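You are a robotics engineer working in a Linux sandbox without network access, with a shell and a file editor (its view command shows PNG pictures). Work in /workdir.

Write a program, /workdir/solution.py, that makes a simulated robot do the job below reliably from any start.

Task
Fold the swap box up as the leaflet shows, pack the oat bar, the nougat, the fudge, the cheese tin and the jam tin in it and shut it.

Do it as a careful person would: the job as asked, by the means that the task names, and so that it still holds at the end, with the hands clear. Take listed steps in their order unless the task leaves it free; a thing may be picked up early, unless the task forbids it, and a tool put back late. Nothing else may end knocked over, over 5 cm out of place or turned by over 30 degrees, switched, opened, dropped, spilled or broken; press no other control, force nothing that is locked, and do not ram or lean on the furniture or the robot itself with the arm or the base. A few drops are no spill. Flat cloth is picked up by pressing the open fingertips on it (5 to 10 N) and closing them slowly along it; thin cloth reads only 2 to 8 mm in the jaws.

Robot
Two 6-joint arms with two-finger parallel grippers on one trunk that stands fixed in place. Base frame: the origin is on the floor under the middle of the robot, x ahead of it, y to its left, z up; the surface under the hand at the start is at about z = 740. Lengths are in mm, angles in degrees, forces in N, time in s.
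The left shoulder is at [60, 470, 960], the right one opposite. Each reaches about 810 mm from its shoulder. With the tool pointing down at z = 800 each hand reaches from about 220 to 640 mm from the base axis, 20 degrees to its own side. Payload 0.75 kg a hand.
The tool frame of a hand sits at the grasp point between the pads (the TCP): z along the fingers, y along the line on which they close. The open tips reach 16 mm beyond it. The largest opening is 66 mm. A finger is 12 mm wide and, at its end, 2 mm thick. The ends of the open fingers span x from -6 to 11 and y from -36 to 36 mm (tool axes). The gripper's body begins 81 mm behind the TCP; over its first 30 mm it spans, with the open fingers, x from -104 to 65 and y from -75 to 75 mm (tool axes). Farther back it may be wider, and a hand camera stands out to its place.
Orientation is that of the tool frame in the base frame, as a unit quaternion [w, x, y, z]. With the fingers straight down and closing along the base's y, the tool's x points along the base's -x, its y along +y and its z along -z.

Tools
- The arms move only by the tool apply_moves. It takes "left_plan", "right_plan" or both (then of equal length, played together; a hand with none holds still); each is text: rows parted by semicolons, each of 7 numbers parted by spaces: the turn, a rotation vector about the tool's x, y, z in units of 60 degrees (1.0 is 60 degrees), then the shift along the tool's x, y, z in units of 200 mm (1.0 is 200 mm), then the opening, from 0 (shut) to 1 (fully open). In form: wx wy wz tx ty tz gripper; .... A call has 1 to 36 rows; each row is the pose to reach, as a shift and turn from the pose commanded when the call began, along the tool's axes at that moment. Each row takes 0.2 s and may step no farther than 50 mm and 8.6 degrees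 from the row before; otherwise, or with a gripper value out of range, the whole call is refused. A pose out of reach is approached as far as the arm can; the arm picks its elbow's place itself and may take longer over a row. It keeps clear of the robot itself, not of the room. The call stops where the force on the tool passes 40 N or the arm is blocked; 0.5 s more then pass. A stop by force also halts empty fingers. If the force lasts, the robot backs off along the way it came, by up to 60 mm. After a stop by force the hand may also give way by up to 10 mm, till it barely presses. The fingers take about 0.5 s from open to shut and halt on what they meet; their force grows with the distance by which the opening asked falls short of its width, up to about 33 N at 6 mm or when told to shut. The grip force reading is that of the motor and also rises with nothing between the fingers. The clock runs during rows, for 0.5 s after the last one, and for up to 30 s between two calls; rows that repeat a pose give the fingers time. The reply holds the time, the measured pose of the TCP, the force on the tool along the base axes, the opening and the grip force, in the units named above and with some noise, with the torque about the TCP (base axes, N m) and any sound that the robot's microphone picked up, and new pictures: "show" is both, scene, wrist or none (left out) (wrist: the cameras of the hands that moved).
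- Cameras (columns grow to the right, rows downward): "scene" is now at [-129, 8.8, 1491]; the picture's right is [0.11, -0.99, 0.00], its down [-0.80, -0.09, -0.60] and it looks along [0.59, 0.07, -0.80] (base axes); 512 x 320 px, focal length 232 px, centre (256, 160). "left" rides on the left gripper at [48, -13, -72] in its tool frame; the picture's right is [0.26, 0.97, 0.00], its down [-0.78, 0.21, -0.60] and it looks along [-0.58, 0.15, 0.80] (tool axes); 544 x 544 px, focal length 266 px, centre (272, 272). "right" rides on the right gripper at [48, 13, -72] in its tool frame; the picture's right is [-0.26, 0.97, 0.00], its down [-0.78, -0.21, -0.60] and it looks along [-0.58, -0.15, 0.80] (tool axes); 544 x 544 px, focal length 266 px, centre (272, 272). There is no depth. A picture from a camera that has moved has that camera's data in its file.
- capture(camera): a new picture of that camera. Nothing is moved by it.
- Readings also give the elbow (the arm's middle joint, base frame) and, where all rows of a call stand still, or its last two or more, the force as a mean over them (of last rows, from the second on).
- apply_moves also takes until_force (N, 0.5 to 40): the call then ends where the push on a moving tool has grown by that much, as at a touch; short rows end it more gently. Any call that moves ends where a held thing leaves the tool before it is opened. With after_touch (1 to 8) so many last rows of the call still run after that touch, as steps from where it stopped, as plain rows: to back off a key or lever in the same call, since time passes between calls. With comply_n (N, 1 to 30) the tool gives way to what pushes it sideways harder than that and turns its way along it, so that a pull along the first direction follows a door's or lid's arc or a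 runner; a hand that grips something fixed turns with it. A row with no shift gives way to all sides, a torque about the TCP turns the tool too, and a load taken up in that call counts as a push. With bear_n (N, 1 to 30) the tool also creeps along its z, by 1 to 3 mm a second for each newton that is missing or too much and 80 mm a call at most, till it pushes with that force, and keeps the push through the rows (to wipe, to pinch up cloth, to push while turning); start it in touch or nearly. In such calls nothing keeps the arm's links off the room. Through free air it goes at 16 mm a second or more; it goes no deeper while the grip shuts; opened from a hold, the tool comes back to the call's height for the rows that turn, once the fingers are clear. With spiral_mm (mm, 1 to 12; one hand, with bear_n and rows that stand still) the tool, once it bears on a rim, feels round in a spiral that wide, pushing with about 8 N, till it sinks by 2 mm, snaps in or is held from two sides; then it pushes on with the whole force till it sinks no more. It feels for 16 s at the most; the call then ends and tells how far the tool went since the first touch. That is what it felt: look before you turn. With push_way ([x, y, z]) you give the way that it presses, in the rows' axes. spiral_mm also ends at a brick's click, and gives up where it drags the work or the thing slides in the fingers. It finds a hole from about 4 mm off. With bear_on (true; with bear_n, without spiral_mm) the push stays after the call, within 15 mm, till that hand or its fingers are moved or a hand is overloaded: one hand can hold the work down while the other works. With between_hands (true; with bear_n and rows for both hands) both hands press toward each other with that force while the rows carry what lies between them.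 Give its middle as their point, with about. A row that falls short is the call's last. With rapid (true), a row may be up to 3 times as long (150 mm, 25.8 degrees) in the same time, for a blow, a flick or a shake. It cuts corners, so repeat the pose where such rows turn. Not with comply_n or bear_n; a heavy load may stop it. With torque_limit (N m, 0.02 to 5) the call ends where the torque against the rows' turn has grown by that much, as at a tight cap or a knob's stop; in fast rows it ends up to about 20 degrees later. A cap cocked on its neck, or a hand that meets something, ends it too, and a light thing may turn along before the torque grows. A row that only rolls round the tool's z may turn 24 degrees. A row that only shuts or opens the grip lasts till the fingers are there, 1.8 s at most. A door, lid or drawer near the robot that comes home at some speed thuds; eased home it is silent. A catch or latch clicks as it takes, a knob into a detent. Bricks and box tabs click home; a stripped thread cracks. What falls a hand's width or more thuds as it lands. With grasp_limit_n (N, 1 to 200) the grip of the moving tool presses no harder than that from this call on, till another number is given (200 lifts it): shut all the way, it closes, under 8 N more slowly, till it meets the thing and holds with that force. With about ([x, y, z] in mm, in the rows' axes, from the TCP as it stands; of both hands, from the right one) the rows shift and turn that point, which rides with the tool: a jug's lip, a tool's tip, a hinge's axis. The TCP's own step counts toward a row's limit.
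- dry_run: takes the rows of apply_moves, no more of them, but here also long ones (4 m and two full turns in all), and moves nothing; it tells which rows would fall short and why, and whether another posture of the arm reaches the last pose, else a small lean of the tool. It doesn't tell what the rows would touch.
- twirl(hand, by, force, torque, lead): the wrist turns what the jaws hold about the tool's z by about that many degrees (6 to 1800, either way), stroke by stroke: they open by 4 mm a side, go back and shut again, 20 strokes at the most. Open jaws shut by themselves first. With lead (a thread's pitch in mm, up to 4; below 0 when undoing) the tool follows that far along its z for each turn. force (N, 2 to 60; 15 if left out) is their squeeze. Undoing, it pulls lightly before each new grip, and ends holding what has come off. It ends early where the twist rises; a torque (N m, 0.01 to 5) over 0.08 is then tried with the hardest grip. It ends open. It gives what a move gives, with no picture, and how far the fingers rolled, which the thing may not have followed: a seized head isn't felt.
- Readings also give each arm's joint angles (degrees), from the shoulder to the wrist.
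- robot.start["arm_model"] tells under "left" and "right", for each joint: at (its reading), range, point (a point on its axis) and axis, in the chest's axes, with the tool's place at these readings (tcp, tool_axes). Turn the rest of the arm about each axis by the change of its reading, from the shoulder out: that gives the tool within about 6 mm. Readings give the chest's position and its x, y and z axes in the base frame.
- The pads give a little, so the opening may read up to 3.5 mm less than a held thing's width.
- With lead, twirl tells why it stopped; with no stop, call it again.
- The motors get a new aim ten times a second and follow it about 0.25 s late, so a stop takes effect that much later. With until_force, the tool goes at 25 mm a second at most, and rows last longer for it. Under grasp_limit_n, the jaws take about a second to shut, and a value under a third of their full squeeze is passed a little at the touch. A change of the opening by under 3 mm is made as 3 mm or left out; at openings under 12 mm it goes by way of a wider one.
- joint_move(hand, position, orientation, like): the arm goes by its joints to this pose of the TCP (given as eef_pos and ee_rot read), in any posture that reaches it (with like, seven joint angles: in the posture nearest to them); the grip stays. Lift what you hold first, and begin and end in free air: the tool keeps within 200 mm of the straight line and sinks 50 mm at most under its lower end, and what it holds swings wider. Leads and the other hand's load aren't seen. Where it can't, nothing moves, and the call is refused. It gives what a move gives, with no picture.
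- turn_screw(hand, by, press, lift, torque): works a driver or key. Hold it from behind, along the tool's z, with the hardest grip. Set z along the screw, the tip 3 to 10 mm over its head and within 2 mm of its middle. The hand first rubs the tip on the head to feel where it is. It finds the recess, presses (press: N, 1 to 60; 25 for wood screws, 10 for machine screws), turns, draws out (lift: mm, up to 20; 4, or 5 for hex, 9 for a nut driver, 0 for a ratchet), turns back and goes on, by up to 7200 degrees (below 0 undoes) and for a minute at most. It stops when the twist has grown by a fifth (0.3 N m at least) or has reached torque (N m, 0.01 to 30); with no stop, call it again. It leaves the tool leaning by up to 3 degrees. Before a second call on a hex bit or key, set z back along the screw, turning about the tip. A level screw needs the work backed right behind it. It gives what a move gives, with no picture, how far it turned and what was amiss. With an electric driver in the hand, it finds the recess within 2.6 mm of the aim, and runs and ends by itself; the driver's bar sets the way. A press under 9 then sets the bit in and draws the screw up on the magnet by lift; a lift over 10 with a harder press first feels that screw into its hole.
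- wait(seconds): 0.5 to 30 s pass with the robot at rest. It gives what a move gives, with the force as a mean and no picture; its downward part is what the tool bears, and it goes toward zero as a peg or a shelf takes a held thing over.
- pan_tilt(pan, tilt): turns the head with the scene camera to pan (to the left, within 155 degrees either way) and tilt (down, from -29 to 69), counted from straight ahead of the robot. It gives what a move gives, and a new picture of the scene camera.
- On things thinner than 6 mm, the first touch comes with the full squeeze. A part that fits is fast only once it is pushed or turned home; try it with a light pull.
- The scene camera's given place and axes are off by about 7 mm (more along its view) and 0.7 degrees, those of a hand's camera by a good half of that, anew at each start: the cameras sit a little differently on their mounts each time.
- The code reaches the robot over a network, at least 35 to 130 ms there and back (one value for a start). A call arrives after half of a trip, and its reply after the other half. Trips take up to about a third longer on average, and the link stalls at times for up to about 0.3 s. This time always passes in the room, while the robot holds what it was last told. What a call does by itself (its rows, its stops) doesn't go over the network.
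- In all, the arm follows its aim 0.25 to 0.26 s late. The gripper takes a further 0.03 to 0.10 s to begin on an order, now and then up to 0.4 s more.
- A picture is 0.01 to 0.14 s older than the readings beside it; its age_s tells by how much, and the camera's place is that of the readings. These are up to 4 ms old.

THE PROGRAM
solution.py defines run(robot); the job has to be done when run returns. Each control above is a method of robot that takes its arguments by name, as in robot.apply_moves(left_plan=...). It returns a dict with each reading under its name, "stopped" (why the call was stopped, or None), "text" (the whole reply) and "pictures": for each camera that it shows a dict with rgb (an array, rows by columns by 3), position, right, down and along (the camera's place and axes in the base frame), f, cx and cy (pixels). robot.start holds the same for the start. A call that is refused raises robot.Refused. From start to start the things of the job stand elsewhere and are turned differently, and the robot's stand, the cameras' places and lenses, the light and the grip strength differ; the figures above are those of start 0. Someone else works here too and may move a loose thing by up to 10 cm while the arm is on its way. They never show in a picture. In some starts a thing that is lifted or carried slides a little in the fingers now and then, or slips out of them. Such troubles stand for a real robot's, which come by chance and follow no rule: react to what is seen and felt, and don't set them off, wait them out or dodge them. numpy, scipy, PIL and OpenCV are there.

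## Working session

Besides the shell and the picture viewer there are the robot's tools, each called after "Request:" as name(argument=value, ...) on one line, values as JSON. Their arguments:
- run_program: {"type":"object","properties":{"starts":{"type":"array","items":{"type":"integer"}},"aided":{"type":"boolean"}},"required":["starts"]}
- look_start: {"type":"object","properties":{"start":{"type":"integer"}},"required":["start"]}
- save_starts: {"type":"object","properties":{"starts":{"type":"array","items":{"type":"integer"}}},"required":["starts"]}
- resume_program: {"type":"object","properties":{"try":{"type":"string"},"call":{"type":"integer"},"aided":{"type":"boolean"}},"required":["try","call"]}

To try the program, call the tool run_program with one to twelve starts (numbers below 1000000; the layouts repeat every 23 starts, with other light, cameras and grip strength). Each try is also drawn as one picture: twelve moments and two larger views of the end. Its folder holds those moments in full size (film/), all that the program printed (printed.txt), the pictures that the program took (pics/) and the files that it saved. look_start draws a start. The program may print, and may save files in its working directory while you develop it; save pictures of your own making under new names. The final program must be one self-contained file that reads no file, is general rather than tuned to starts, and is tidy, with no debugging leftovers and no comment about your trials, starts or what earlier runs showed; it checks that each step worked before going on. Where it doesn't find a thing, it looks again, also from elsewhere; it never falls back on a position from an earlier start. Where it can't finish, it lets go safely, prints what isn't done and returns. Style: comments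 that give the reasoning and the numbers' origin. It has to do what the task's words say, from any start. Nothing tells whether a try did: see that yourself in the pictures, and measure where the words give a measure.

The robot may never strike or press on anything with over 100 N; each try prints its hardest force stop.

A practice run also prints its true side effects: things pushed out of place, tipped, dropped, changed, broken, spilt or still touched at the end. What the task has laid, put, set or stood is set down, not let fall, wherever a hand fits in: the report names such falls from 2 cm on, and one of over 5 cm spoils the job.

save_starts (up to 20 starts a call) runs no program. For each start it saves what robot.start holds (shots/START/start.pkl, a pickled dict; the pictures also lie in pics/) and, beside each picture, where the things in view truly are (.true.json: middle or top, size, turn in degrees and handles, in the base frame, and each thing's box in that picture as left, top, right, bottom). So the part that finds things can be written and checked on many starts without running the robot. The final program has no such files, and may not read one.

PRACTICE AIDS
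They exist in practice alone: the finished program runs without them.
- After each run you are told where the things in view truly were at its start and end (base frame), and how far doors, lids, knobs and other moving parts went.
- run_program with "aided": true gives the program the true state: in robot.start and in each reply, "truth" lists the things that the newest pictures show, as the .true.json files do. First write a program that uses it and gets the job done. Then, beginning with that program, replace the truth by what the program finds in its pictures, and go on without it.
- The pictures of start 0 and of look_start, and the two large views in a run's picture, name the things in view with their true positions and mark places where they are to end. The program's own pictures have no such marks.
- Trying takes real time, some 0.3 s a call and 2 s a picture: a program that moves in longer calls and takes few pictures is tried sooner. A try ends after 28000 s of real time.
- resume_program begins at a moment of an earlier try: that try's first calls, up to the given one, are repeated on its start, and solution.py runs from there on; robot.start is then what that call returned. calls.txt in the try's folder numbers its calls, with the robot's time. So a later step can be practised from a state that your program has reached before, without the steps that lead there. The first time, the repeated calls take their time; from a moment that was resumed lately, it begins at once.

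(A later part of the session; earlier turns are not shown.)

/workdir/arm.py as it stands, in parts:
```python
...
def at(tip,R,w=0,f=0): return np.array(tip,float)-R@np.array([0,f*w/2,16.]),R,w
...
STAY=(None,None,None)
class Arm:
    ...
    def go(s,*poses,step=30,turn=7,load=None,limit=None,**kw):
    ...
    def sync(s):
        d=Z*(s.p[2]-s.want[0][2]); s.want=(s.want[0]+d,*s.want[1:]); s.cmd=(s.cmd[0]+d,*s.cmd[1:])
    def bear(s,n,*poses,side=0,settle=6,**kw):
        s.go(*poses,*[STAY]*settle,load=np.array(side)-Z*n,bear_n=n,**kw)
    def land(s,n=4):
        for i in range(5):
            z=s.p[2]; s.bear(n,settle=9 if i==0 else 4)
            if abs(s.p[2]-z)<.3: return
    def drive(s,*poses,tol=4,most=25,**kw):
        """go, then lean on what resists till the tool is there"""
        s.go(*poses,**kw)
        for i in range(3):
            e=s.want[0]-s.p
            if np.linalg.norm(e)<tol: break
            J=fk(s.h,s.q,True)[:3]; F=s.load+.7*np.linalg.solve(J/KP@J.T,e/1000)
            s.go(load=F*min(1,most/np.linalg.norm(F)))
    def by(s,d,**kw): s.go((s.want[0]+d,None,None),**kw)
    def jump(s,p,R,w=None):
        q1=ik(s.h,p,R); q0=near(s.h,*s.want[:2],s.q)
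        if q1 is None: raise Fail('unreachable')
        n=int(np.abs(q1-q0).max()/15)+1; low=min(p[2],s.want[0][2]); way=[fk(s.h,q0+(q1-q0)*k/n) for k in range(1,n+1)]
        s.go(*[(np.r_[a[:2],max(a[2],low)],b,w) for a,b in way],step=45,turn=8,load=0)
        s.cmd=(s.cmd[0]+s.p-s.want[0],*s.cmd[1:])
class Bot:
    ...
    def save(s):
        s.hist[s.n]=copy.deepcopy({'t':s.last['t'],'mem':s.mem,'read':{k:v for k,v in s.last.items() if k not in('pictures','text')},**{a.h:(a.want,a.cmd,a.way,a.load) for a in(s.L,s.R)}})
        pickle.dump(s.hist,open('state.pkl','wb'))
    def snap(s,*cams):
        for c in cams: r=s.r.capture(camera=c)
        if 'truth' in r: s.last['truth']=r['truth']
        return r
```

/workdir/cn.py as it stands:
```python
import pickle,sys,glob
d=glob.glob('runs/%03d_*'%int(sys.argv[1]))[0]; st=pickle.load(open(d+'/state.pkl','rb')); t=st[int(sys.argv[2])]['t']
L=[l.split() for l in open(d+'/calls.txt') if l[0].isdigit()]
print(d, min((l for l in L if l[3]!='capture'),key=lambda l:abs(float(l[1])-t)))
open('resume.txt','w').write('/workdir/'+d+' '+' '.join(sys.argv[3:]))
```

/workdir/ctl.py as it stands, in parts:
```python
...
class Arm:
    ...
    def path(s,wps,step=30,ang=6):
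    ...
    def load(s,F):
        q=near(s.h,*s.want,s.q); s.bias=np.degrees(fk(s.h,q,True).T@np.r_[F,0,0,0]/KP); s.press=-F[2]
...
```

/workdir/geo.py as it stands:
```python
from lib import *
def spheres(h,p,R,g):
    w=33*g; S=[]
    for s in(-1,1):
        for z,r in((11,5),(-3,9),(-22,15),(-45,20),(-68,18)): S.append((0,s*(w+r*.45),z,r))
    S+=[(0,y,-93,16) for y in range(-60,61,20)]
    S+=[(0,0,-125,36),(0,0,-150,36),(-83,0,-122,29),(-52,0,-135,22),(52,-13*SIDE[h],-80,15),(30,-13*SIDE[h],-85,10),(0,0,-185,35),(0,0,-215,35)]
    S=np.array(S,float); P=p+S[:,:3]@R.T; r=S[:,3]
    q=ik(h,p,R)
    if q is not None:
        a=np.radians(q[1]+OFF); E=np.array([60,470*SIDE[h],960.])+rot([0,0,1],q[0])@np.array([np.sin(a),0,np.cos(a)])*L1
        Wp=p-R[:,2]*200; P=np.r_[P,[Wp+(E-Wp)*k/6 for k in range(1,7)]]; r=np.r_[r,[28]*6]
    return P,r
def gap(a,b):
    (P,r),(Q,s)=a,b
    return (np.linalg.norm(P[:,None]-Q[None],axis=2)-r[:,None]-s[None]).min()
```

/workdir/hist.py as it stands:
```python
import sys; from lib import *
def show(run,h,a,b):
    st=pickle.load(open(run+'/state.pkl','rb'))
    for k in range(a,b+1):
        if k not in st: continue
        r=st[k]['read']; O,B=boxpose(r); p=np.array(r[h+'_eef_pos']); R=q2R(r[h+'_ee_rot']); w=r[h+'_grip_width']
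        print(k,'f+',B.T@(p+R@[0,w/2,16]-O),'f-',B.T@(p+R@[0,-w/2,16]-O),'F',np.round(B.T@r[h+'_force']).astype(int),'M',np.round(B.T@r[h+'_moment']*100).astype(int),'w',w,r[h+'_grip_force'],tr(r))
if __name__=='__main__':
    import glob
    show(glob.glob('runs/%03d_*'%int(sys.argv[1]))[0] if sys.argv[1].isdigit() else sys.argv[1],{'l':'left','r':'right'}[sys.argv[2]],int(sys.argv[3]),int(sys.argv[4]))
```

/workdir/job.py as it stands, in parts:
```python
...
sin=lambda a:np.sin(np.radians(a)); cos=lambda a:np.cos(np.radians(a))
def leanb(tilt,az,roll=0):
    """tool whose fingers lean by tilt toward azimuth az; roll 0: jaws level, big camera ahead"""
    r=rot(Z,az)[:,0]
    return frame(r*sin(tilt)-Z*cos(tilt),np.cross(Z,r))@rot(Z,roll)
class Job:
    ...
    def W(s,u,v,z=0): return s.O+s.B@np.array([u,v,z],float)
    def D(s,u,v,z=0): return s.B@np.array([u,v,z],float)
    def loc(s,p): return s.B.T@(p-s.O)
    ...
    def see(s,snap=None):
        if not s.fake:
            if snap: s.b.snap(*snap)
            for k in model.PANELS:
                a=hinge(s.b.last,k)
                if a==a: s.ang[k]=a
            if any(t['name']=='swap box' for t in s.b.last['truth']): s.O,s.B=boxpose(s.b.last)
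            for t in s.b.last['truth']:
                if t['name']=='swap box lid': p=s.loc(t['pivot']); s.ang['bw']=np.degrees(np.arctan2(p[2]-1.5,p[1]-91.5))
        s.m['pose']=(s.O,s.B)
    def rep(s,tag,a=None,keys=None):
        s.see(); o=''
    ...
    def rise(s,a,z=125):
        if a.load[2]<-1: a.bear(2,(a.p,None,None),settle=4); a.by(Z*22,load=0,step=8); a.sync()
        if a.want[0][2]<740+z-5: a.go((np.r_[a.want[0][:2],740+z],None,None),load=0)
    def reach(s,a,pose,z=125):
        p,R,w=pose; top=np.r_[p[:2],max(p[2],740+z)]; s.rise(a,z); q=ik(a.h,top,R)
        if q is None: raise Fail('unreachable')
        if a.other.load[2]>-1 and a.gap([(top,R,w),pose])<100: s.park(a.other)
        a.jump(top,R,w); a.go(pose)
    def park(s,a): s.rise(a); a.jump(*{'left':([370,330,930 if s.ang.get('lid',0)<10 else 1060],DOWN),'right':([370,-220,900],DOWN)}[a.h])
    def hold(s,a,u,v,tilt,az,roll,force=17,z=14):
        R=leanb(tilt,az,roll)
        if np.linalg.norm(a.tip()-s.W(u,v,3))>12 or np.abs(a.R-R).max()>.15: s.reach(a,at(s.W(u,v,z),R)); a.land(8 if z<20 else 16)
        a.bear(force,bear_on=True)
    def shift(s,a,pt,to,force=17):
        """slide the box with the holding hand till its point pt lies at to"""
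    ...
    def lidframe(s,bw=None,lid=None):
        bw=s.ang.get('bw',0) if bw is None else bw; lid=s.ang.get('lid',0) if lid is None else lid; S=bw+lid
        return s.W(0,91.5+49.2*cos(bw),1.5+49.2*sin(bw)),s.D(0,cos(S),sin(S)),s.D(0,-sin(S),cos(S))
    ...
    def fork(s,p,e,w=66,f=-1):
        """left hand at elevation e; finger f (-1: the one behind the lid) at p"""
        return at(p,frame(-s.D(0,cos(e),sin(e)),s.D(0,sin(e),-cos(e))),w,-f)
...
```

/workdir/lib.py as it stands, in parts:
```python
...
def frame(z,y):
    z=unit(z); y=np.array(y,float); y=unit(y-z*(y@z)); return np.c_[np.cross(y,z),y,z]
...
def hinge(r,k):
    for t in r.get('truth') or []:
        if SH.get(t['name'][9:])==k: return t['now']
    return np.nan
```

Request:
resume_program(try="055_start0", call=337, aided=true)

```text
start 0: the program ran to its end; ended at 694 s after 49 calls; force stops 0; side effects: swap box is still touched; picture: runs/062_start0/film.png
truly, at the start (base frame, mm): swap box middle [438.0, 59.0, 741.0], turned 7.0 degrees; oat bar middle [308.0, -228.0, 749.0], turned -107.0 degrees; swap box inside top [438.0, 61.0, 743.0], turned 7.0 degrees; nougat middle [391.0, -214.0, 749.0], turned -106.0 degrees; fudge middle [455.0, -247.0, 748.0], turned -93.0 degrees; cheese tin middle [252.0, -349.0, 749.0], turned -81.0 degrees; jam tin middle [475.0, -328.0, 749.0], turned -88.0 degrees; swap box left side middle [313.0, 44.0, 741.0], turned to 0.0 degrees (shut 90.0, open 0.0); swap box left front ear middle [327.0, -73.0, 741.0], turned to -0.0 degrees (shut 90.0, open 0.0); swap box front wall middle [452.0, -56.0, 741.0], turned to -0.0 degrees (shut 90.0, open 0.0); swap box wall top middle [455.0, -84.0, 741.0], turned to -0.0 degrees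 (shut 90.0, open 0.0); swap box left back ear middle [299.0, 159.0, 741.0], turned to 0.0 degrees (shut 90.0, open 0.0); swap box inner wall middle [459.0, -111.0, 741.0], turned to 0.0 degrees (shut 90.0, open 0.0); swap box back wall middle [424.0, 175.0, 741.0], turned to -0.0 degrees (shut 90.0, open 0.0); swap box right side middle [563.0, 74.0, 741.0], turned to 0.0 degrees (shut 90.0, open 0.0); swap box right front ear middle [577.0, -42.0, 741.0], turned to -0.0 degrees (shut 90.0, open 0.0)
truly, at the end (base frame, mm): swap box middle [370.0, 80.0, 741.0], turned -4.0 degrees; oat bar middle [308.0, -228.0, 749.0], turned -107.0 degrees; swap box inside top [370.0, 82.0, 743.0], turned -4.0 degrees; nougat middle [391.0, -214.0, 749.0], turned -106.0 degrees; cheese tin middle [252.0, -349.0, 749.0], turned -81.0 degrees; swap box lid flap middle [386.0, 320.0, 909.0], turned to 54.1 degrees (shut 90.0, open 0.0); swap box back wall middle [378.0, 195.0, 747.0], turned to 13.8 degrees (shut 90.0, open 0.0); swap box right back ear middle [450.0, 163.0, 766.0], turned to 90.7 degrees (shut 90.0, open 0.0); swap box left back ear middle [302.0, 171.0, 766.0], turned to 93.9 degrees (shut 90.0, open 0.0); swap box right side middle [471.0, 74.0, 766.0], turned to 90.5 degrees (shut 90.0, open 0.0); swap box left side middle [269.0, 87.0, 766.0], turned to 89.8 degrees (shut 90.0, open 0.0); swap box inner wall middle [365.0, -4.0, 766.0], turned to 84.9 degrees (shut 90.0, open 0.0); swap box wall top middle [365.0, -8.0, 790.0], turned to 94.2 degrees (shut 90.0, open 0.0); swap box front wall middle [364.0, -12.0, 766.0], turned to 89.4 degrees (shut 90.0, open 0.0); swap box left front ear middle [292.0, -3.0, 766.0], turned to 89.6 degrees (shut 90.0,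 open 0.0); swap box lid middle [383.0, 272.0, 821.0], turned to 38.1 degrees (shut 90.0, open 0.0)
truly, parts that move: swap box left side turns from 90 (shut) to 0 (open) degrees: 0 at the start, 0 to 89.8 on the way, 89.8 at the end; swap box left front ear turns from 90 (shut) to 0 (open) degrees: -0 at the start, -0 to 89.6 on the way, 89.6 at the end; swap box front wall turns from 90 (shut) to 0 (open) degrees: -0 at the start, -0 to 89.4 on the way, 89.4 at the end; swap box wall top turns from 90 (shut) to 0 (open) degrees: -0 at the start, -0 to 94.2 on the way, 94.2 at the end; swap box left back ear turns from 90 (shut) to 0 (open) degrees: 0 at the start, 0 to 94 on the way, 93.9 at the end; swap box inner wall turns from 90 (shut) to 0 (open) degrees: 0 at the start, 0 to 85 on the way, 84.9 at the end; swap box back wall turns from 90 (shut) to 0 (open) degrees: -0 at the start, -0 to 38.1 on the way, 13.8 at the end; swap box right side turns from 90 (shut) to 0 (open) degrees: 0 at the start, 0 to 90.6 on the way, 90.5 at the end
#339 twist e[ 1 -1 -2] F[11 -3  0] w2 box 369,75,-4 bw=37 lid=33 Rw=124 flap=-26
#340 let go e[ 2  0 -2] F[ 2  0 -5] w30 box 369,75,-4 lid=31 flap=-10
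#343 in e[-1 -1  1] F[11 -2 -2] w66 box 369,76,-4 Rw=63
#344 caught e[ 0 -1  1] F[ 2  0 -4] w54 box 369,76,-4 lid=37
#347 pushed e[1 0 2] F[10 -1  0] w28 box 367,78,-2 bw=34 lid=43 Rw=124
#348 squeezed e[4 6 1] F[13 -1 -1] w6 box 367,79,-2 lid=40 Rw=172
  ! 349 left hand out of reach, approached as far as the arm can: row 1 (row 1: the arm can't take that pose from this posture; short by 0.0 mm and 3.0 degree
#350 Rw  box 367,79,-2 lid=37
== 14 @ 350
#355 twist e[-2 -1  2] F[-7  4 -1] w2 box 367,79,-2 bw=38 lid=34 Lw=122 flap=-25
#356 let go e[ 0 -2  2] F[ 0 -1 -5] w30 box 368,79,-3 lid=36 flap=-10
#359 in e[-2  0  2] F[-6  1 -1] w66 box 368,79,-3 bw=36 Lw=62
#360 caught e[2 3 3] F[-5  3  0] w55 box 368,79,-3 bw=39 lid=39
#362 pushed e[-4 -2  0] F[-12   3   1] w28 box 368,80,-3 bw=33 lid=48 Lw=121
#363 squeezed e[-3  3  0] F[-12   6   0] w5 box 371,79,-4 lid=45 Lw=172
#364 Lw  box 371,79,-4 bw=35 lid=39
== 15 @ 364
#368 flapmax e[ 4 -1  1] F[-1  4  3] w2 box 371,80,-4 bw=2 lid=34 Lw=92 Rw=94 flap=109
#369 flap  box 370,80,-4 bw=14 lid=38 flap=54
== 16 @ 369
```

View /workdir/runs/062_start0/film.png

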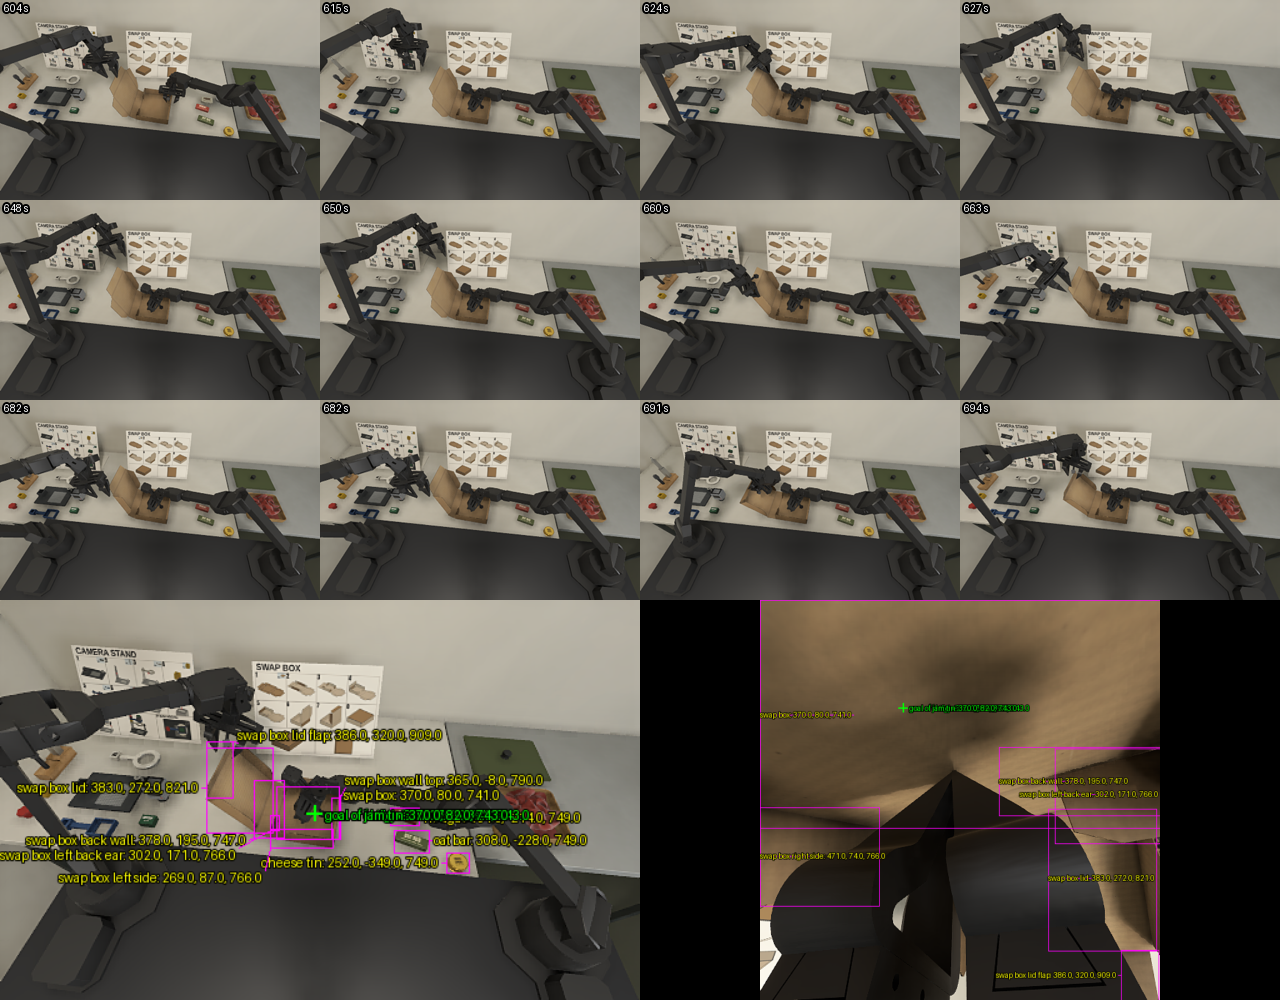

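```bash
cd /workdir; ls runs/062_start0/film; python3 cn.py 62 369 16
```

```text
00_604s.png
01_615s.png
02_624s.png
03_627s.png
04_648s.png
05_650s.png
06_660s.png
07_663s.png
08_682s.png
09_682s.png
10_691s.png
11_694s.png
runs/062_start0 ['386', '693.7', 's', 'apply_moves']
```

```bash
cd /workdir; cat >> job.py <<'E'
    def close(s):
        L,R=s.L,s.R; s.see(['scene']); b0,l0=s.ang['bw'],s.ang['lid']
        s.hold(R,10,-35,38,90,-90,force=15)
        def U(bw,lid,e,a=105,gap=3):
            h,t,n=s.lidframe(bw,lid); return s.fork(h+t*a-n*gap,e,0)
        s.reach(L,U(b0,l0,20,gap=45),z=150); s.rep('behind',L)
        L.go(*[U(b0+(86-b0)*k,l0+(34-l0)*k,20+10*k) for k in np.linspace(0,1,10)],step=12); s.b.snap('scene'); s.rep('raised',L)
        R.bear(2,(R.p,None,None),settle=4); R.go(at(s.W(10,-60,62),leanb(45,90,-90)),at(s.W(10,-130,70),leanb(45,90,-90)),load=0,step=15); R.sync(); s.b.snap('scene'); s.rep('R out',L)
        L.go(*[U(90,l,e) for l,e in ((40,32),(50,36),(60,40),(66,42))],step=10); s.b.snap('scene'); s.rep('lowered',L)
        def J(S,f=None,lean=30,gap=3.5,a=28,b=28):
            h,t,n=s.lidframe(90,S-90); C=h+t*172.3; A=C-t*a-n*gap
            if f is None: return at(A,frame(s.D(0,sin(lean),-cos(lean)),s.D(0,1))@M)
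            B=C+(t*cos(f)+n*sin(f))*b+(t*sin(f)-n*cos(f))*3.5; d=A-B
            return at((A+B)/2,frame(np.cross(d,s.D(1,0)),d)@M,np.linalg.norm(d))
        M=np.eye(3) if R.R[:,1]@s.D(0,1)>0 else rot(Z,180)
        R.go(at(s.W(0,-130,160),J(156)[1]),J(156,gap=35),J(161),step=20); s.b.snap('scene'); s.rep('R on lid',R)
        L.go(U(90,66,42,gap=50),at(s.W(0,135,110),L.want[1])); s.b.snap('scene'); s.rep('L off',R)
        Rl=leanb(12,-90+s.yaw,0)
        L.jump(*at(s.W(0,135,110),Rl)); L.go(at(s.W(0,125,12),Rl),at(s.W(0,100,12),Rl),step=15); s.rep('L near',L); L.land(8); L.bear(22,side=s.D(0,-8),bear_on=True); s.b.snap('scene'); s.rep('L stop',L)
        R.go(J(161,lean=10),J(161,20),J(161,50),step=8,turn=5); s.rep('R jaws',R)
        R.drive(*[J(161,f) for f in (65,80,95,112)],step=5,turn=5,load=s.D(0,8),most=20); s.b.snap('scene'); s.rep('flap in',R)
        R.go(J(166,112),J(171,112),step=4); s.b.snap('scene'); s.rep('down',R)
        R.go(J(171,90),J(172,55),J(173,30),step=5,turn=5,load=0); s.b.snap('scene'); s.rep('B out',R)
        R.go(J(176,10),J(179,0),step=5); R.land(12); s.b.snap('scene'); s.rep('pressed',R)
        R.bear(20); s.b.snap('scene'); s.rep('pressed20',R)
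        s.rise(R); s.rise(L); s.b.snap('scene'); s.rep('free')
E
cat > solution.py <<'E'
import sys,os; sys.path.insert(0,'/workdir')
from job import *
def run(robot):
    j=Job(robot); L,R=j.L,j.R
    if j.fake: j.O=np.array([370,80,740.]); j.B=np.eye(3); j.ang.update(Ls=90,Rs=90,Lfe=90,Rfe=90,Lbe=90,Rbe=90,fw=90,wt=90,iw=90,bw=14,lid=38,flap=54,Lw=92,Rw=92)
    j.park(L); j.close()
E
python3 fake.py 0
```

```text
WARN LIMIT 2 right [  50.2   48.4   79.5   51.6   30.1 -170.8]
  WARN call 3 {'joint right': array([  50.,   49.,   81.,   54.,   29., -174.])}
WARN LIMIT 3 right [  50.2   49.1   80.1   51.3   30.2 -170.8]
  WARN call 4 {'joint right': array([  50.,   49.,   82.,   54.,   29., -174.])}
WARN LIMIT 4 right [  50.2   50.5   79.8   52.8   29.5 -172.6]
  WARN call 5 {'joint right': array([  50.,   49.,   82.,   54.,   29., -174.])}
WARN LIMIT 5 right [  50.2   51.1   80.4   52.5   29.6 -172.6]
  WARN call 6 {'joint right': array([  50.,   49.,   83.,   52.,   30., -172.])}
  WARN call 7 {'joint right': array([  50.,   49.,   83.,   52.,   30., -172.])}
  WARN call 8 {'joint right': array([  50.,   49.,   83.,   52.,   30., -172.])}
  WARN call 9 {'joint right': array([  50.,   49.,   83.,   52.,   30., -172.])}
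WARN LIMIT 9 right [  50.    46.5   84.1   56.1   28.3 -176.2]
  WARN call 10 {'joint right': array([  50.,   48.,   85.,   61.,   27., -182.])}
WARN LIMIT 10 right [  39.7   30.6  104.4   74.3   34.6 -201.5]
  WARN call 11 {'joint right': array([  39.,   32.,  106.,   79.,   34., -207.])}
  WARN call 12 {'joint right': array([  39.,   32.,  106.,   79.,   34., -207.])}
WARN LIMIT 12 right [  42.1   25.3  100.6   53.2   35.9 -178.3]
  WARN call 13 {'joint right': array([  42.,   26.,  103.,   57.,   34., -183.])}
  WARN left body near lid 3 at L nearTraceback (most recent call last):
  File "/workdir/fake.py", line 55, in <module>
    f=Fake(int(sys.argv[1]) if len(sys.argv)>1 else 0); runpy.run_path('/workdir/solution.py')['run'](f); pr('calls',f.n,'t',f.t); pickle.dump(f.log,open('/tmp/fk/log.pkl','wb'))
                                                        ~~~~~~~~~~~~~~~~~~~~~~~~~~~~~~~~~~~~~~~~~~~~~^^^
  File "/workdir/solution.py", line 6, in run
    j.park(L); j.close()
               ~~~~~~~^^
  File "/workdir/job.py", line 271, in close
    R.go(J(161,lean=10),J(161,20),J(161,50),step=8,turn=5); s.rep('R jaws',R)
    ~~~~^^^^^^^^^^^^^^^^^^^^^^^^^^^^^^^^^^^^^^^^^^^^^^^^^^
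  File "/workdir/arm.py", line 48, in go
    q=near(s.h,p,R,q0); way=np.clip(way+(q-q0)/.15,-1,1); q0=q
  File "/workdir/arm.py", line 16, in near
    if q is None: raise Fail(f'unreachable {h} {p}')
                  ^^^^^^^^^^^^^^^^^^^^^^^^^^^^^^^^^^
arm.Fail: unreachable right [370.   10.9 861.2]
```

```bash
cd /workdir; python3 - <<'E'
s=open('job.py').read()
a,b=s.split("    def close(s):")
b=b.replace("38,90,-90,force=15)","38,90,90,force=15); s.shift(R,(0,0),(355,25))").replace("leanb(45,90,-90)","leanb(45,90,90)").replace("leanb(12,-90+s.yaw,0)","leanb(10,-90+s.yaw,180)")
open('job.py','w').write(a+"    def close(s):"+b)
E
python3 fake.py 0
```

```text
  WARN left body near lid -8 at L near
  WARN left body near lid -7 at L stop
calls 40 t 77.80000000000041
```

Request:
resume_program(try="062_start0", call=386, aided=true)

```text
start 0: the program crashed; ended at 755 s after 36 calls; force stops 0; side effects: swap box flap is still touched; picture: runs/063_start0/film.png
truly, at the start (base frame, mm): swap box middle [438.0, 59.0, 741.0], turned 7.0 degrees; oat bar middle [308.0, -228.0, 749.0], turned -107.0 degrees; swap box inside top [438.0, 61.0, 743.0], turned 7.0 degrees; nougat middle [391.0, -214.0, 749.0], turned -106.0 degrees; fudge middle [455.0, -247.0, 748.0], turned -93.0 degrees; cheese tin middle [252.0, -349.0, 749.0], turned -81.0 degrees; jam tin middle [475.0, -328.0, 749.0], turned -88.0 degrees; swap box left side middle [313.0, 44.0, 741.0], turned to 0.0 degrees (shut 90.0, open 0.0); swap box left front ear middle [327.0, -73.0, 741.0], turned to -0.0 degrees (shut 90.0, open 0.0); swap box front wall middle [452.0, -56.0, 741.0], turned to -0.0 degrees (shut 90.0, open 0.0); swap box wall top middle [455.0, -84.0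, 741.0], turned to -0.0 degrees (shut 90.0, open 0.0); swap box left back ear middle [299.0, 159.0, 741.0], turned to 0.0 degrees (shut 90.0, open 0.0); swap box inner wall middle [459.0, -111.0, 741.0], turned to 0.0 degrees (shut 90.0, open 0.0); swap box back wall middle [424.0, 175.0, 741.0], turned to -0.0 degrees (shut 90.0, open 0.0); swap box right side middle [563.0, 74.0, 741.0], turned to 0.0 degrees (shut 90.0, open 0.0); swap box right front ear middle [577.0, -42.0, 741.0], turned to -0.0 degrees (shut 90.0, open 0.0)
truly, at the end (base frame, mm): swap box middle [335.0, -211.0, 741.0], turned -6.0 degrees; oat bar middle [298.0, -348.0, 749.0], turned -96.0 degrees; swap box inside top [335.0, -209.0, 743.0], turned -6.0 degrees; nougat middle [383.0, -350.0, 749.0], turned -96.0 degrees; cheese tin middle [252.0, -349.0, 749.0], turned -81.0 degrees; swap box lid middle [346.0, -92.0, 855.0], turned to 63.7 degrees (shut 90.0, open 0.0); swap box right lid wing middle [440.0, -121.0, 856.0], turned to 92.9 degrees (shut 90.0, open 0.0); swap box lid flap middle [343.0, -122.0, 951.0], turned to 50.0 degrees (shut 90.0, open 0.0); swap box back wall middle [345.0, -100.0, 755.0], turned to 34.6 degrees (shut 90.0, open 0.0); swap box wall top middle [326.0, -299.0, 790.0], turned to 94.8 degrees (shut 90.0, open 0.0); swap box left lid wing middle [248.0, -102.0, 856.0], turned to 91.4 degrees (shut 90.0, open 0.0); swap box right back ear middle [417.0, -131.0, 766.0], turned to 90.8 degrees (shut 90.0, open 0.0); swap box right side middle [436.0, -221.0, 766.0], turned to 90.5 degrees (shut 90.0, open 0.0); swap box inner wall middle [327.0, -295.0, 766.0], turned to 84.3 degrees (shut 90.0, open 0.0); swap box front wall middle [326.0, -303.0, 766.0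], turned to 89.5 degrees (shut 90.0, open 0.0); swap box left side middle [234.0, -201.0, 766.0], turned to 89.8 degrees (shut 90.0, open 0.0)
truly, parts that move: swap box left side turns from 90 (shut) to 0 (open) degrees: 0 at the start, 0 to 89.8 on the way, 89.8 at the end; swap box left front ear turns from 90 (shut) to 0 (open) degrees: -0 at the start, -0 to 89.6 on the way, 89.6 at the end; swap box front wall turns from 90 (shut) to 0 (open) degrees: -0 at the start, -0 to 89.5 on the way, 89.5 at the end; swap box wall top turns from 90 (shut) to 0 (open) degrees: -0 at the start, -0 to 95 on the way, 94.8 at the end; swap box left back ear turns from 90 (shut) to 0 (open) degrees: 0 at the start, 0 to 95.5 on the way, 94 at the end; swap box inner wall turns from 90 (shut) to 0 (open) degrees: 0 at the start, 0 to 85 on the way, 84.3 at the end; swap box back wall turns from 90 (shut) to 0 (open) degrees: -0 at the start, -0 to 66.7 on the way, 34.6 at the end; swap box right side turns from 90 (shut) to 0 (open) degrees: 0 at the start, 0 to 90.6 on the way, 90.5 at the end
#384 shifted e[1 5 0] F[ 1  1 21] w0 box 357,39,-4 iw=84 bw=76
#390 shifted e[2 5 0] F[ 0  0 21] w0 box 354,28,-3 bw=72
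#392 behind e[ 1 -1  1] F[-5  1  4] w0 box 354,28,-3 
#393 raised e[13  1  4] F[-7  7  3] w0 box 354,28,-3 bw=92 lid=59 Rbe=93
#395 R out e[11 -1  3] F[-5  4  2] w0 box 350,-55,-3 bw=38 lid=54
#396 lowered e[23  2  9] F[-6  8  6] w0 box 346,-150,-4 bw=47 lid=70 flap=37
#397 R on lid e[0 0 3] F[1 0 4] w0 box 344,-153,-4 Rbe=91 flap=42
#398 L off e[ 0 -1  2] F[1 0 4] w0 box 336,-209,-6 bw=22 lid=41 flap=49
Traceback (most recent call last):
  File "solution.py", line 6, in run
    j.park(L); j.close()
               ~~~~~~~^^
  File "/workdir/job.py", line 270, in close
    L.jump(*at(s.W(0,135,110),Rl)); L.go(at(s.W(0,125,12),Rl),at(s.W(0,100,12),Rl),step=15); s.rep('L near',L); L.land(8); L.bear(22,side=s.D(0,-8),bear_on=True); s.b.snap('scene'); s.rep('L stop',L)
                                    ~~~~^^^^^^^^^^^^^^^^^^^^^^^^^^^^^^^^^^^^^^^^^^^^^^^^^^^
  File "/workdir/arm.py", line 48, in go
    q=near(s.h,p,R,q0); way=np.clip(way+(q-q0)/.15,-1,1); q0=q
  File "/workdir/arm.py", line 16, in near
    if q is None: raise Fail(f'unreachable {h} {p}')
                  ^^^^^^^^^^^^^^^^^^^^^^^^^^^^^^^^^^
arm.Fail: unreachable left [ 347.2 -106.8  767.8]
```

```bash
cd /workdir; python3 hist.py 63 l 391 398 | cut -c1-220; ls runs/063_start0/pics | tail -8; cd runs/063_start0/pics; python3 - <<'E'
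from PIL import Image
import glob
fs=sorted(glob.glob('*scene.png'))[-6:]
print(fs)
W=Image.new('RGB',(1200,660))
for i,f in enumerate(fs): W.paste(Image.open(f).crop((150,80,350,245)).resize((400,330),Image.LANCZOS),((i%3)*400,(i//3)*330))
W.save('/tmp/m.png')
E
```

```text
391 f+ [  6.  236.6 145.1] f- [  6.  236.6 145.1] F [1 0 3] M [-16   5 -16] w 0.0 25.4 box[354, 28, 774]y-3t21 iw=84 fw=90 wt=95 Rs=90 Lfe=90 lid=38 Ls=90 Rbe=90 bw=20 Lbe=94 Rw=93
392 f+ [  2.1 238.4  68.7] f- [  2.1 238.4  68.7] F [-5  1  4] M [-19   1 -14] w 0.0 25.9 box[354, 28, 774]y-3t21 iw=84 fw=90 wt=95 Rs=90 Lfe=90 Ls=90 Rbe=90 bw=20 lid=38 Lbe=94 Rw=93
393 f+ [ 13.4  46.8 147.4] f- [ 13.4  46.8 147.4] F [-7  7  3] M [-16  12 -16] w 0.0 25.8 box[354, 28, 774]y-3t21 iw=84 fw=90 lid=59 wt=95 bw=66 Rbe=93 Rs=90 Lfe=90 Rw=93 Lbe=96 Lw=92
394 f+ [ 13.7  44.9 146.9] f- [ 13.7  44.9 146.9] F [-5  6  2] M [-17   9 -14] w 0.0 25.6 box[354, 29, 772]y-3t20 iw=84 lid=58 fw=90 wt=95 bw=67 Rbe=93 Rs=90 Lfe=90 Rw=93
395 f+ [ 10.9 127.2 146.7] f- [ 10.9 127.2 146.7] F [-5  4  2] M [ -9   5 -12] w 0.0 25.4 box[350, -55, 741]y-3t0 lid=54 wt=95 iw=84 fw=90 flap=54 Rw=93 Lfe=90 Lw=92 Rs=90
396 f+ [ 21.   93.2 105.4] f- [ 21.   93.2 105.4] F [-6  8  6] M [-12  19 -14] w 0.0 26.4 box[346, -150, 741]y-4t0 lid=70 Rw=93 bw=47 Rbe=92 Rs=90 Lbe=94 Lw=91 flap=37 wt=95 Ls=90
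397 f+ [ 20.9  95.4 102.7] f- [ 20.9  95.4 102.7] F [-4  5  3] M [ -6  15 -10] w 0.0 25.9 box[344, -153, 741]y-4t0 lid=70 wt=95 Rw=93 bw=47 iw=84 fw=90 Rbe=91 flap=42 Lw=91
398 f+ [ 10.9 191.6 113.5] f- [ 10.9 191.6 113.5] F [ 8 -7 -5] M [ -4  12 -20] w 0.0 26.1 box[336, -209, 741]y-6t0 lid=41 flap=49 Rw=93 Lw=91 wt=95 iw=84 Rs=90 fw=90 Rbe=91 Ls=90 bw=22
476_scene.json
476_scene.png
478_scene.json
478_scene.png
480_scene.json
480_scene.png
482_scene.json
482_scene.png
['448_scene.png', '473_scene.png', '476_scene.png', '478_scene.png', '480_scene.png', '482_scene.png']
```

View /tmp/m.png

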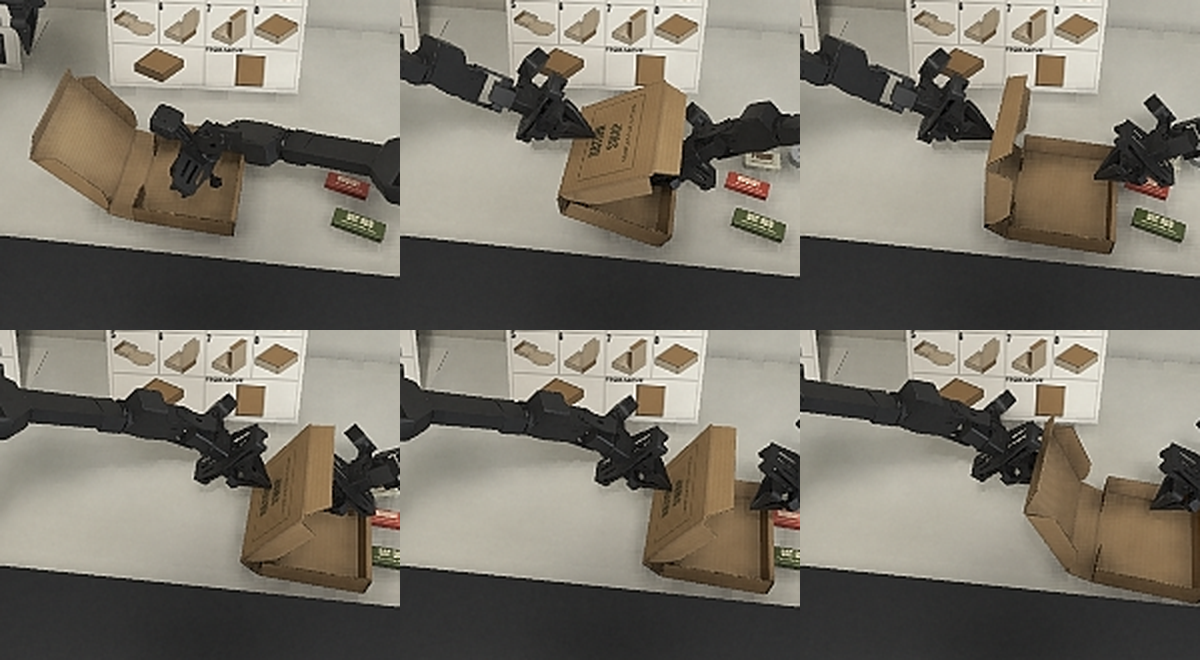

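```bash
cd /workdir
python3 - <<'E'
import json,glob,numpy as np
for i in range(0,20):
    T={t['name']:t for t in json.load(open(f'shots/{i}/pics/000_scene.true.json'))['things']}
    print(i,' '.join(f"{k[:3]}({T[k]['centre'][0]:.0f},{T[k]['centre'][1]:.0f},{T[k]['yaw']:.0f})" for k in ['oat bar','nougat','fudge','cheese tin','jam tin'] if k in T))
print(T['oat bar'])
E
python3 - <<'E'
s=open('/workdir/job.py').read()
a,b=s.split("    def close(s):")
b=b.replace("s.hold(R,10,-35,38,90,90,force=15); s.shift(R,(0,0),(355,25))","s.hold(R,16,-8,32,90,180,force=17); s.shift(R,(0,0),(355,25)); s.see(['scene']); s.rep('held',R)")
b=b.replace("R.go(at(s.W(10,-60,62),leanb(45,90,90)),at(s.W(10,-130,70),leanb(45,90,90)),load=0,step=15)","R.go(at(s.W(16,-14,16),leanb(32,90,180)),at(s.W(16,-52,44),leanb(45,90,180)),at(s.W(16,-85,60),leanb(48,90,180)),at(s.W(16,-135,70),leanb(48,90,180)),load=0,step=15)")
b=b.replace("M=np.eye(3) if R.R[:,1]@s.D(0,1)>0 else rot(Z,180)","M=np.eye(3) if leanb(30,90,90)[:,1]@s.D(0,1)>0 else rot(Z,180)")
b=b.replace("U(b0+(86-b0)*k,l0+(34-l0)*k,20+10*k)","U(b0+(90-b0)*k,l0+(40-l0)*k,20+10*k)")
pack='''    def pack(s,name,u,v,width,lean,force):
        H=s.R; s.see(['scene'])
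        t=[t for t in s.b.last['truth'] if t['name']==name][0]; c=np.array(t['centre'],float)
        az=90 if 'tin' in name else (t['yaw'])%180
        R=leanb(lean,az); p=np.r_[c[:2],744.]+R[:,2]*[1,1,0]*4
        s.reach(H,at(p+Z*30,R,min(66,width+24)),z=100); H.go(at(p,R,min(66,width+24)),step=12)
        H.go((None,None,0),limit=force); w=H.w; s.rep(f'grip{name}',H)
        R=leanb(lean,90+s.yaw); q=s.W(u,v,7)+R[:,2]*[1,1,0]*4
        H.by(Z*75); H.go(at(q+Z*70,R),at(q+Z*6,R),step=20); s.rep('over',H)
        H.land(3); s.rep('down',H)
        H.go((None,None,min(66,w+10)),STAY,load=0); H.by(Z*70,step=15); H.sync(); s.see(['scene'])
        for t in s.b.last['truth']:
            if t['name']==name: print(name,s.loc(np.array(t['centre'])),t['yaw'])
'''
open('/workdir/job.py','w').write(a+pack+"    def close(s):"+b)
s=open('/workdir/job.py').read()
s=s.replace("""            for t in s.b.last['truth']:
                if t['name']=='swap box lid': p=s.loc(t['pivot']); s.ang['bw']=np.degrees(np.arctan2(p[2]-1.5,p[1]-91.5))
""","""            for t in s.b.last['truth']:
                if t['name']=='swap box': s.ang['tilt']=t['tilt']
                if t['name']=='swap box lid' and hinge(s.b.last,'bw')!=hinge(s.b.last,'bw'): p=s.loc(t['pivot']); s.ang['bw']=np.degrees(np.arctan2(p[2]-1.5,p[1]-91.5))
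""")
open('/workdir/job.py','w').write(s)
E
cat > solution.py <<'E'
import sys,os; sys.path.insert(0,'/workdir')
from job import *
def run(robot):
    j=Job(robot); L,R=j.L,j.R
    if j.fake: j.O=np.array([370,80,740.]); j.B=np.eye(3); j.ang.update(Ls=90,Rs=90,Lfe=90,Rfe=90,Lbe=90,Rbe=90,fw=90,wt=90,iw=90,bw=14,lid=38,flap=54,Lw=92,Rw=92)
    def s17(): j.park(L); j.hold(R,0,45,32,75,0); j.shift(R,(0,0),(345,25)); j.park(R)
    def s18():
        for a in [('oat bar',-60,30,34,20,5),('nougat',-16,34,32,20,5),('fudge',55,36,40,28,5),('cheese tin',-46,-44,52,5,10),('jam tin',50,-40,52,12,10)]: j.pack(*a)
        j.park(R)
    def s19(): j.close()
    for k,f in enumerate([s17,s18,s19],17):
        if j.m.get('done',0)>=k: continue
        f()
        j.m['done']=k; j.b.save(); print('==',k,'@',j.b.n)
E
python3 fake.py 0
```

```text
0 oat(308,-228,-107) nou(391,-214,-106) fud(455,-247,-93) che(252,-349,-81) jam(475,-328,-88)
1 oat(285,-239,-89) nou(383,-270,-87) fud(439,-239,-87) che(260,-341,-115) jam(499,-335,-45)
2 oat(289,-210,-102) nou(416,-238,-116) fud(505,-202,-102) che(319,-335,-100) jam(585,-281,-76)
3 oat(361,-179,-107) nou(462,-176,-98) fud(536,-118,-63) che(328,-335,-85) jam(451,-337,-95)
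4 oat(253,-235,-55) nou(372,-191,-74) fud(449,-206,-70) che(276,-332,-109) jam(510,-330,-74)
5 oat(302,-193,-68) nou(382,-195,-113) fud(504,-124,-54) che(357,-323,-102) jam(459,-329,-96)
6 oat(346,-203,-112) nou(494,-229,-87) fud(573,-208,-71) che(310,-368,-108) jam(505,-368,-56)
7 oat(356,-241,-75) nou(465,-305,-89) fud(507,-183,-73) che(425,-398,-78) jam(532,-383,-99)
8 oat(299,-237,-102) nou(428,-199,-84) fud(571,-197,-61) che(380,-296,-73) jam(493,-344,-71)
9 oat(278,-175,-89) nou(375,-233,-75) fud(534,-214,-109) che(342,-323,-77) jam(495,-328,-103)
10 oat(240,-220,-102) nou(355,-246,-90) fud(501,-231,-64) che(230,-323,-104) jam(429,-332,-100)
11 oat(256,-239,-86) nou(423,-178,-78) fud(504,-129,-76) che(292,-355,-76) jam(400,-337,-53)
12 oat(305,-211,-65) nou(401,-229,-69) fud(490,-221,-107) che(315,-351,-80) jam(459,-330,-60)
13 oat(308,-204,-101) nou(450,-224,-92) fud(531,-226,-80) che(337,-312,-101) jam(480,-319,-40)
14 oat(346,-195,-106) nou(437,-178,-81) fud(538,-117,-102) che(362,-354,-94) jam(546,-308,-77)
15 oat(231,-254,-97) nou(391,-236,-67) fud(467,-266,-89) che(304,-281,-68) jam(521,-379,-48)
16 oat(303,-207,-64) nou(416,-202,-101) fud(519,-162,-79) che(287,-335,-91) jam(402,-308,-83)
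17 oat(303,-180,-77) nou(379,-160,-72) fud(495,-215,-59) che(310,-304,-93) jam(448,-318,-84)
18 oat(258,-183,-91) nou(348,-227,-106) fud(440,-228,-103) che(393,-323,-124) jam(543,-304,-102)
19 oat(251,-218,-101) nou(337,-236,-87) fud(445,-271,-67) che(318,-361,-91) jam(529,-291,-75)
{'name': 'oat bar', 'centre': [251.0, -218.0, 749.0], 'size': [92.0, 34.0, 18.0], 'yaw': -101.0, 'tilt': 0, 'foot_top_z': [740.0, 758.0], 'box': [282, 159, 307, 169]}
== 17 @ 16
  WARN call 49 {'deck right': np.float64(6.0)}
  WARN call 50 {'deck right': np.float64(6.0)}
== 18 @ 68
  WARN left body near lid -8 at L near
  WARN left body near lid -7 at L stop
== 19 @ 108
calls 108 t 193.39999999999813
```

Request:
resume_program(try="062_start0", call=386, aided=true)

```text
start 0: the program crashed; ended at 858 s after 101 calls; force stops 1, the hardest at 47 N; side effects: swap box flap is still touched; picture: runs/064_start0/film.png
truly, at the start (base frame, mm): swap box middle [438.0, 59.0, 741.0], turned 7.0 degrees; oat bar middle [308.0, -228.0, 749.0], turned -107.0 degrees; swap box inside top [438.0, 61.0, 743.0], turned 7.0 degrees; nougat middle [391.0, -214.0, 749.0], turned -106.0 degrees; fudge middle [455.0, -247.0, 748.0], turned -93.0 degrees; cheese tin middle [252.0, -349.0, 749.0], turned -81.0 degrees; jam tin middle [475.0, -328.0, 749.0], turned -88.0 degrees; swap box left side middle [313.0, 44.0, 741.0], turned to 0.0 degrees (shut 90.0, open 0.0); swap box left front ear middle [327.0, -73.0, 741.0], turned to -0.0 degrees (shut 90.0, open 0.0); swap box front wall middle [452.0, -56.0, 741.0], turned to -0.0 degrees (shut 90.0, open 0.0); swap box wall top middle [455.0, -84.0, 741.0], turned to -0.0 degrees (shut 90.0, open 0.0); swap box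 left back ear middle [299.0, 159.0, 741.0], turned to 0.0 degrees (shut 90.0, open 0.0); swap box inner wall middle [459.0, -111.0, 741.0], turned to 0.0 degrees (shut 90.0, open 0.0); swap box back wall middle [424.0, 175.0, 741.0], turned to -0.0 degrees (shut 90.0, open 0.0); swap box right side middle [563.0, 74.0, 741.0], turned to 0.0 degrees (shut 90.0, open 0.0); swap box right front ear middle [577.0, -42.0, 741.0], turned to -0.0 degrees (shut 90.0, open 0.0)
truly, at the end (base frame, mm): swap box middle [368.0, 21.0, 741.0], turned -8.0 degrees; oat bar middle [305.0, 60.0, 752.0], turned -102.0 degrees; swap box inside top [368.0, 23.0, 743.0], turned -8.0 degrees; nougat middle [357.0, 56.0, 752.0], turned -99.0 degrees; fudge middle [426.0, 51.0, 751.0], turned -99.0 degrees; cheese tin middle [316.0, -15.0, 761.0], turned -87.0 degrees; jam tin middle [429.0, -25.0, 752.0], turned -82.0 degrees; swap box inner wall middle [356.0, -63.0, 766.0], turned to 84.9 degrees (shut 90.0, open 0.0); swap box wall top middle [356.0, -67.0, 790.0], turned to 94.3 degrees (shut 90.0, open 0.0); swap box lid flap middle [399.0, 252.0, 902.0], turned to 60.8 degrees (shut 90.0, open 0.0); swap box right side middle [468.0, 7.0, 766.0], turned to 89.7 degrees (shut 90.0, open 0.0); swap box lid middle [393.0, 211.0, 814.0], turned to 52.0 degrees (shut 90.0, open 0.0); swap box left side middle [267.0, 35.0, 766.0], turned to 89.7 degrees (shut 90.0, open 0.0); swap box right back ear middle [453.0, 98.0, 766.0], turned to 90.0 degrees (shut 90.0, open 0.0); swap box right lid wing middle [487.0, 184.0, 827.0], turned to 93.5 degrees (shut 90.0, open 0.0); swap box back wall middle [383.0, 136.0, 742.0], turned to 2.1 degrees (shut 90.0, open 0.0)
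truly, parts that move: swap box left side turns from 90 (shut) to 0 (open) degrees: 0 at the start, 0 to 89.8 on the way, 89.7 at the end; swap box left front ear turns from 90 (shut) to 0 (open) degrees: -0 at the start, -0 to -0 on the way, -0 at the end; swap box front wall turns from 90 (shut) to 0 (open) degrees: -0 at the start, -0 to -0 on the way, -0 at the end; swap box wall top turns from 90 (shut) to 0 (open) degrees: -0 at the start, -0 to 94.3 on the way, 94.3 at the end; swap box left back ear turns from 90 (shut) to 0 (open) degrees: 0 at the start, 0 to 93.9 on the way, 93.2 at the end; swap box inner wall turns from 90 (shut) to 0 (open) degrees: 0 at the start, 0 to 84.9 on the way, 84.9 at the end; swap box back wall turns from 90 (shut) to 0 (open) degrees: -0 at the start, -0 to 13.8 on the way, 2.1 at the end; swap box right side turns from 90 (shut) to 0 (open) degrees: 0 at the start, 0 to 90.5 on the way, 89.7 at the end
#377 shifted e[3 5 0] F[ 2  3 18] w0 box 348,29,-5 bw=12 lid=29
== 17 @ 381
#385 gripoat bar e[3 0 1] F[-2 -1  4] w34 box 351,32,-5 
#387 over e[-1 -3  0] F[-3 -4  3] w34 box 351,32,-5 
#389 down e[-2 -1  0] F[-1 -3  6] w34 box 350,32,-5 
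oat bar [-56.8  25.5  12. ] -96.0
#395 gripnougat e[ 5 -2 -1] F[-1  1  3] w32 box 344,31,-6 
#397 over e[ 0 -2  0] F[0 0 3] w32 box 344,31,-6 
#399 down e[ 1 -3  0] F[-3 -7  7] w32 box 344,31,-6 
nougat [-14.1  30.8  12. ] -97.0
#406 gripfudge e[ 1  0 -1] F[-4 -1  3] w40 box 346,32,-6 
#408 over e[-2  0 -1] F[ -7 -10   3] w40 box 346,32,-6 
#410 down e[-1  1  0] F[-3 -5  8] w40 box 348,33,-5 
fudge [54.7 35.5 11. ] -95.0
#417 gripcheese tin e[ 1 -1  3] F[0 0 0] w50 box 352,33,-4 
#419 over e[-2 -2  8] F[0 0 5] w51 box 352,33,-4 
#421 down e[-2 -3  0] F[3 4 7] w50 box 352,33,-4 
cheese tin [-47.4 -46.4  21. ] -83.0
#427 gripjam tin e[-1  0 -2] F[-1  0  7] w51 box 352,33,-4 
#429 over e[-2  2 -2] F[1 2 2] w51 box 352,33,-4 
#431 down e[-3  2  0] F[1 1 6] w51 box 352,33,-4 
jam tin [ 47.9 -38.2  12. ] -91.0
== 18 @ 435
#448 shifted e[-1  1  0] F[ 1  1 17] w0 box 353,33,-4 
#455 shifted e[3 3 0] F[-3 -7 21] w0 box 359,30,-4 
#455 held e[3 3 0] F[-3 -7 21] w0 box 359,30,-4 
#457 behind e[-2  0  0] F[-4  1  5] w0 box 359,30,-4 bw=0 lid=3 flap=52
  ! 458 stopped in row 24 (left hand): the force on the tool passed its limit at 47 N (the readings are from after the stop); the commanded pose is now the me
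Traceback (most recent call last):
  File "solution.py", line 13, in run
    f()
    ~^^
  File "solution.py", line 10, in s19
    def s19(): j.close()
               ~~~~~~~^^
  File "/workdir/job.py", line 272, in close
    L.go(*[U(b0+(90-b0)*k,l0+(40-l0)*k,20+10*k) for k in np.linspace(0,1,10)],step=12); s.b.snap('scene'); s.rep('raised',L)
    ~~~~^^^^^^^^^^^^^^^^^^^^^^^^^^^^^^^^^^^^^^^^^^^^^^^^^^^^^^^^^^^^^^^^^^^^^^^^^^^^^^
  File "/workdir/arm.py", line 63, in go
    k=s.b.call('apply_moves',**kw) or len(part); s.cmd=part[k-1]; i+=k
      ~~~~~~~~^^^^^^^^^^^^^^^^^^^^
  File "/workdir/arm.py", line 108, in call
    s.L.reset(); s.R.reset(); s.save(); raise Fail('stopped')
                                        ^^^^^^^^^^^^^^^^^^^^^
arm.Fail: stopped
```

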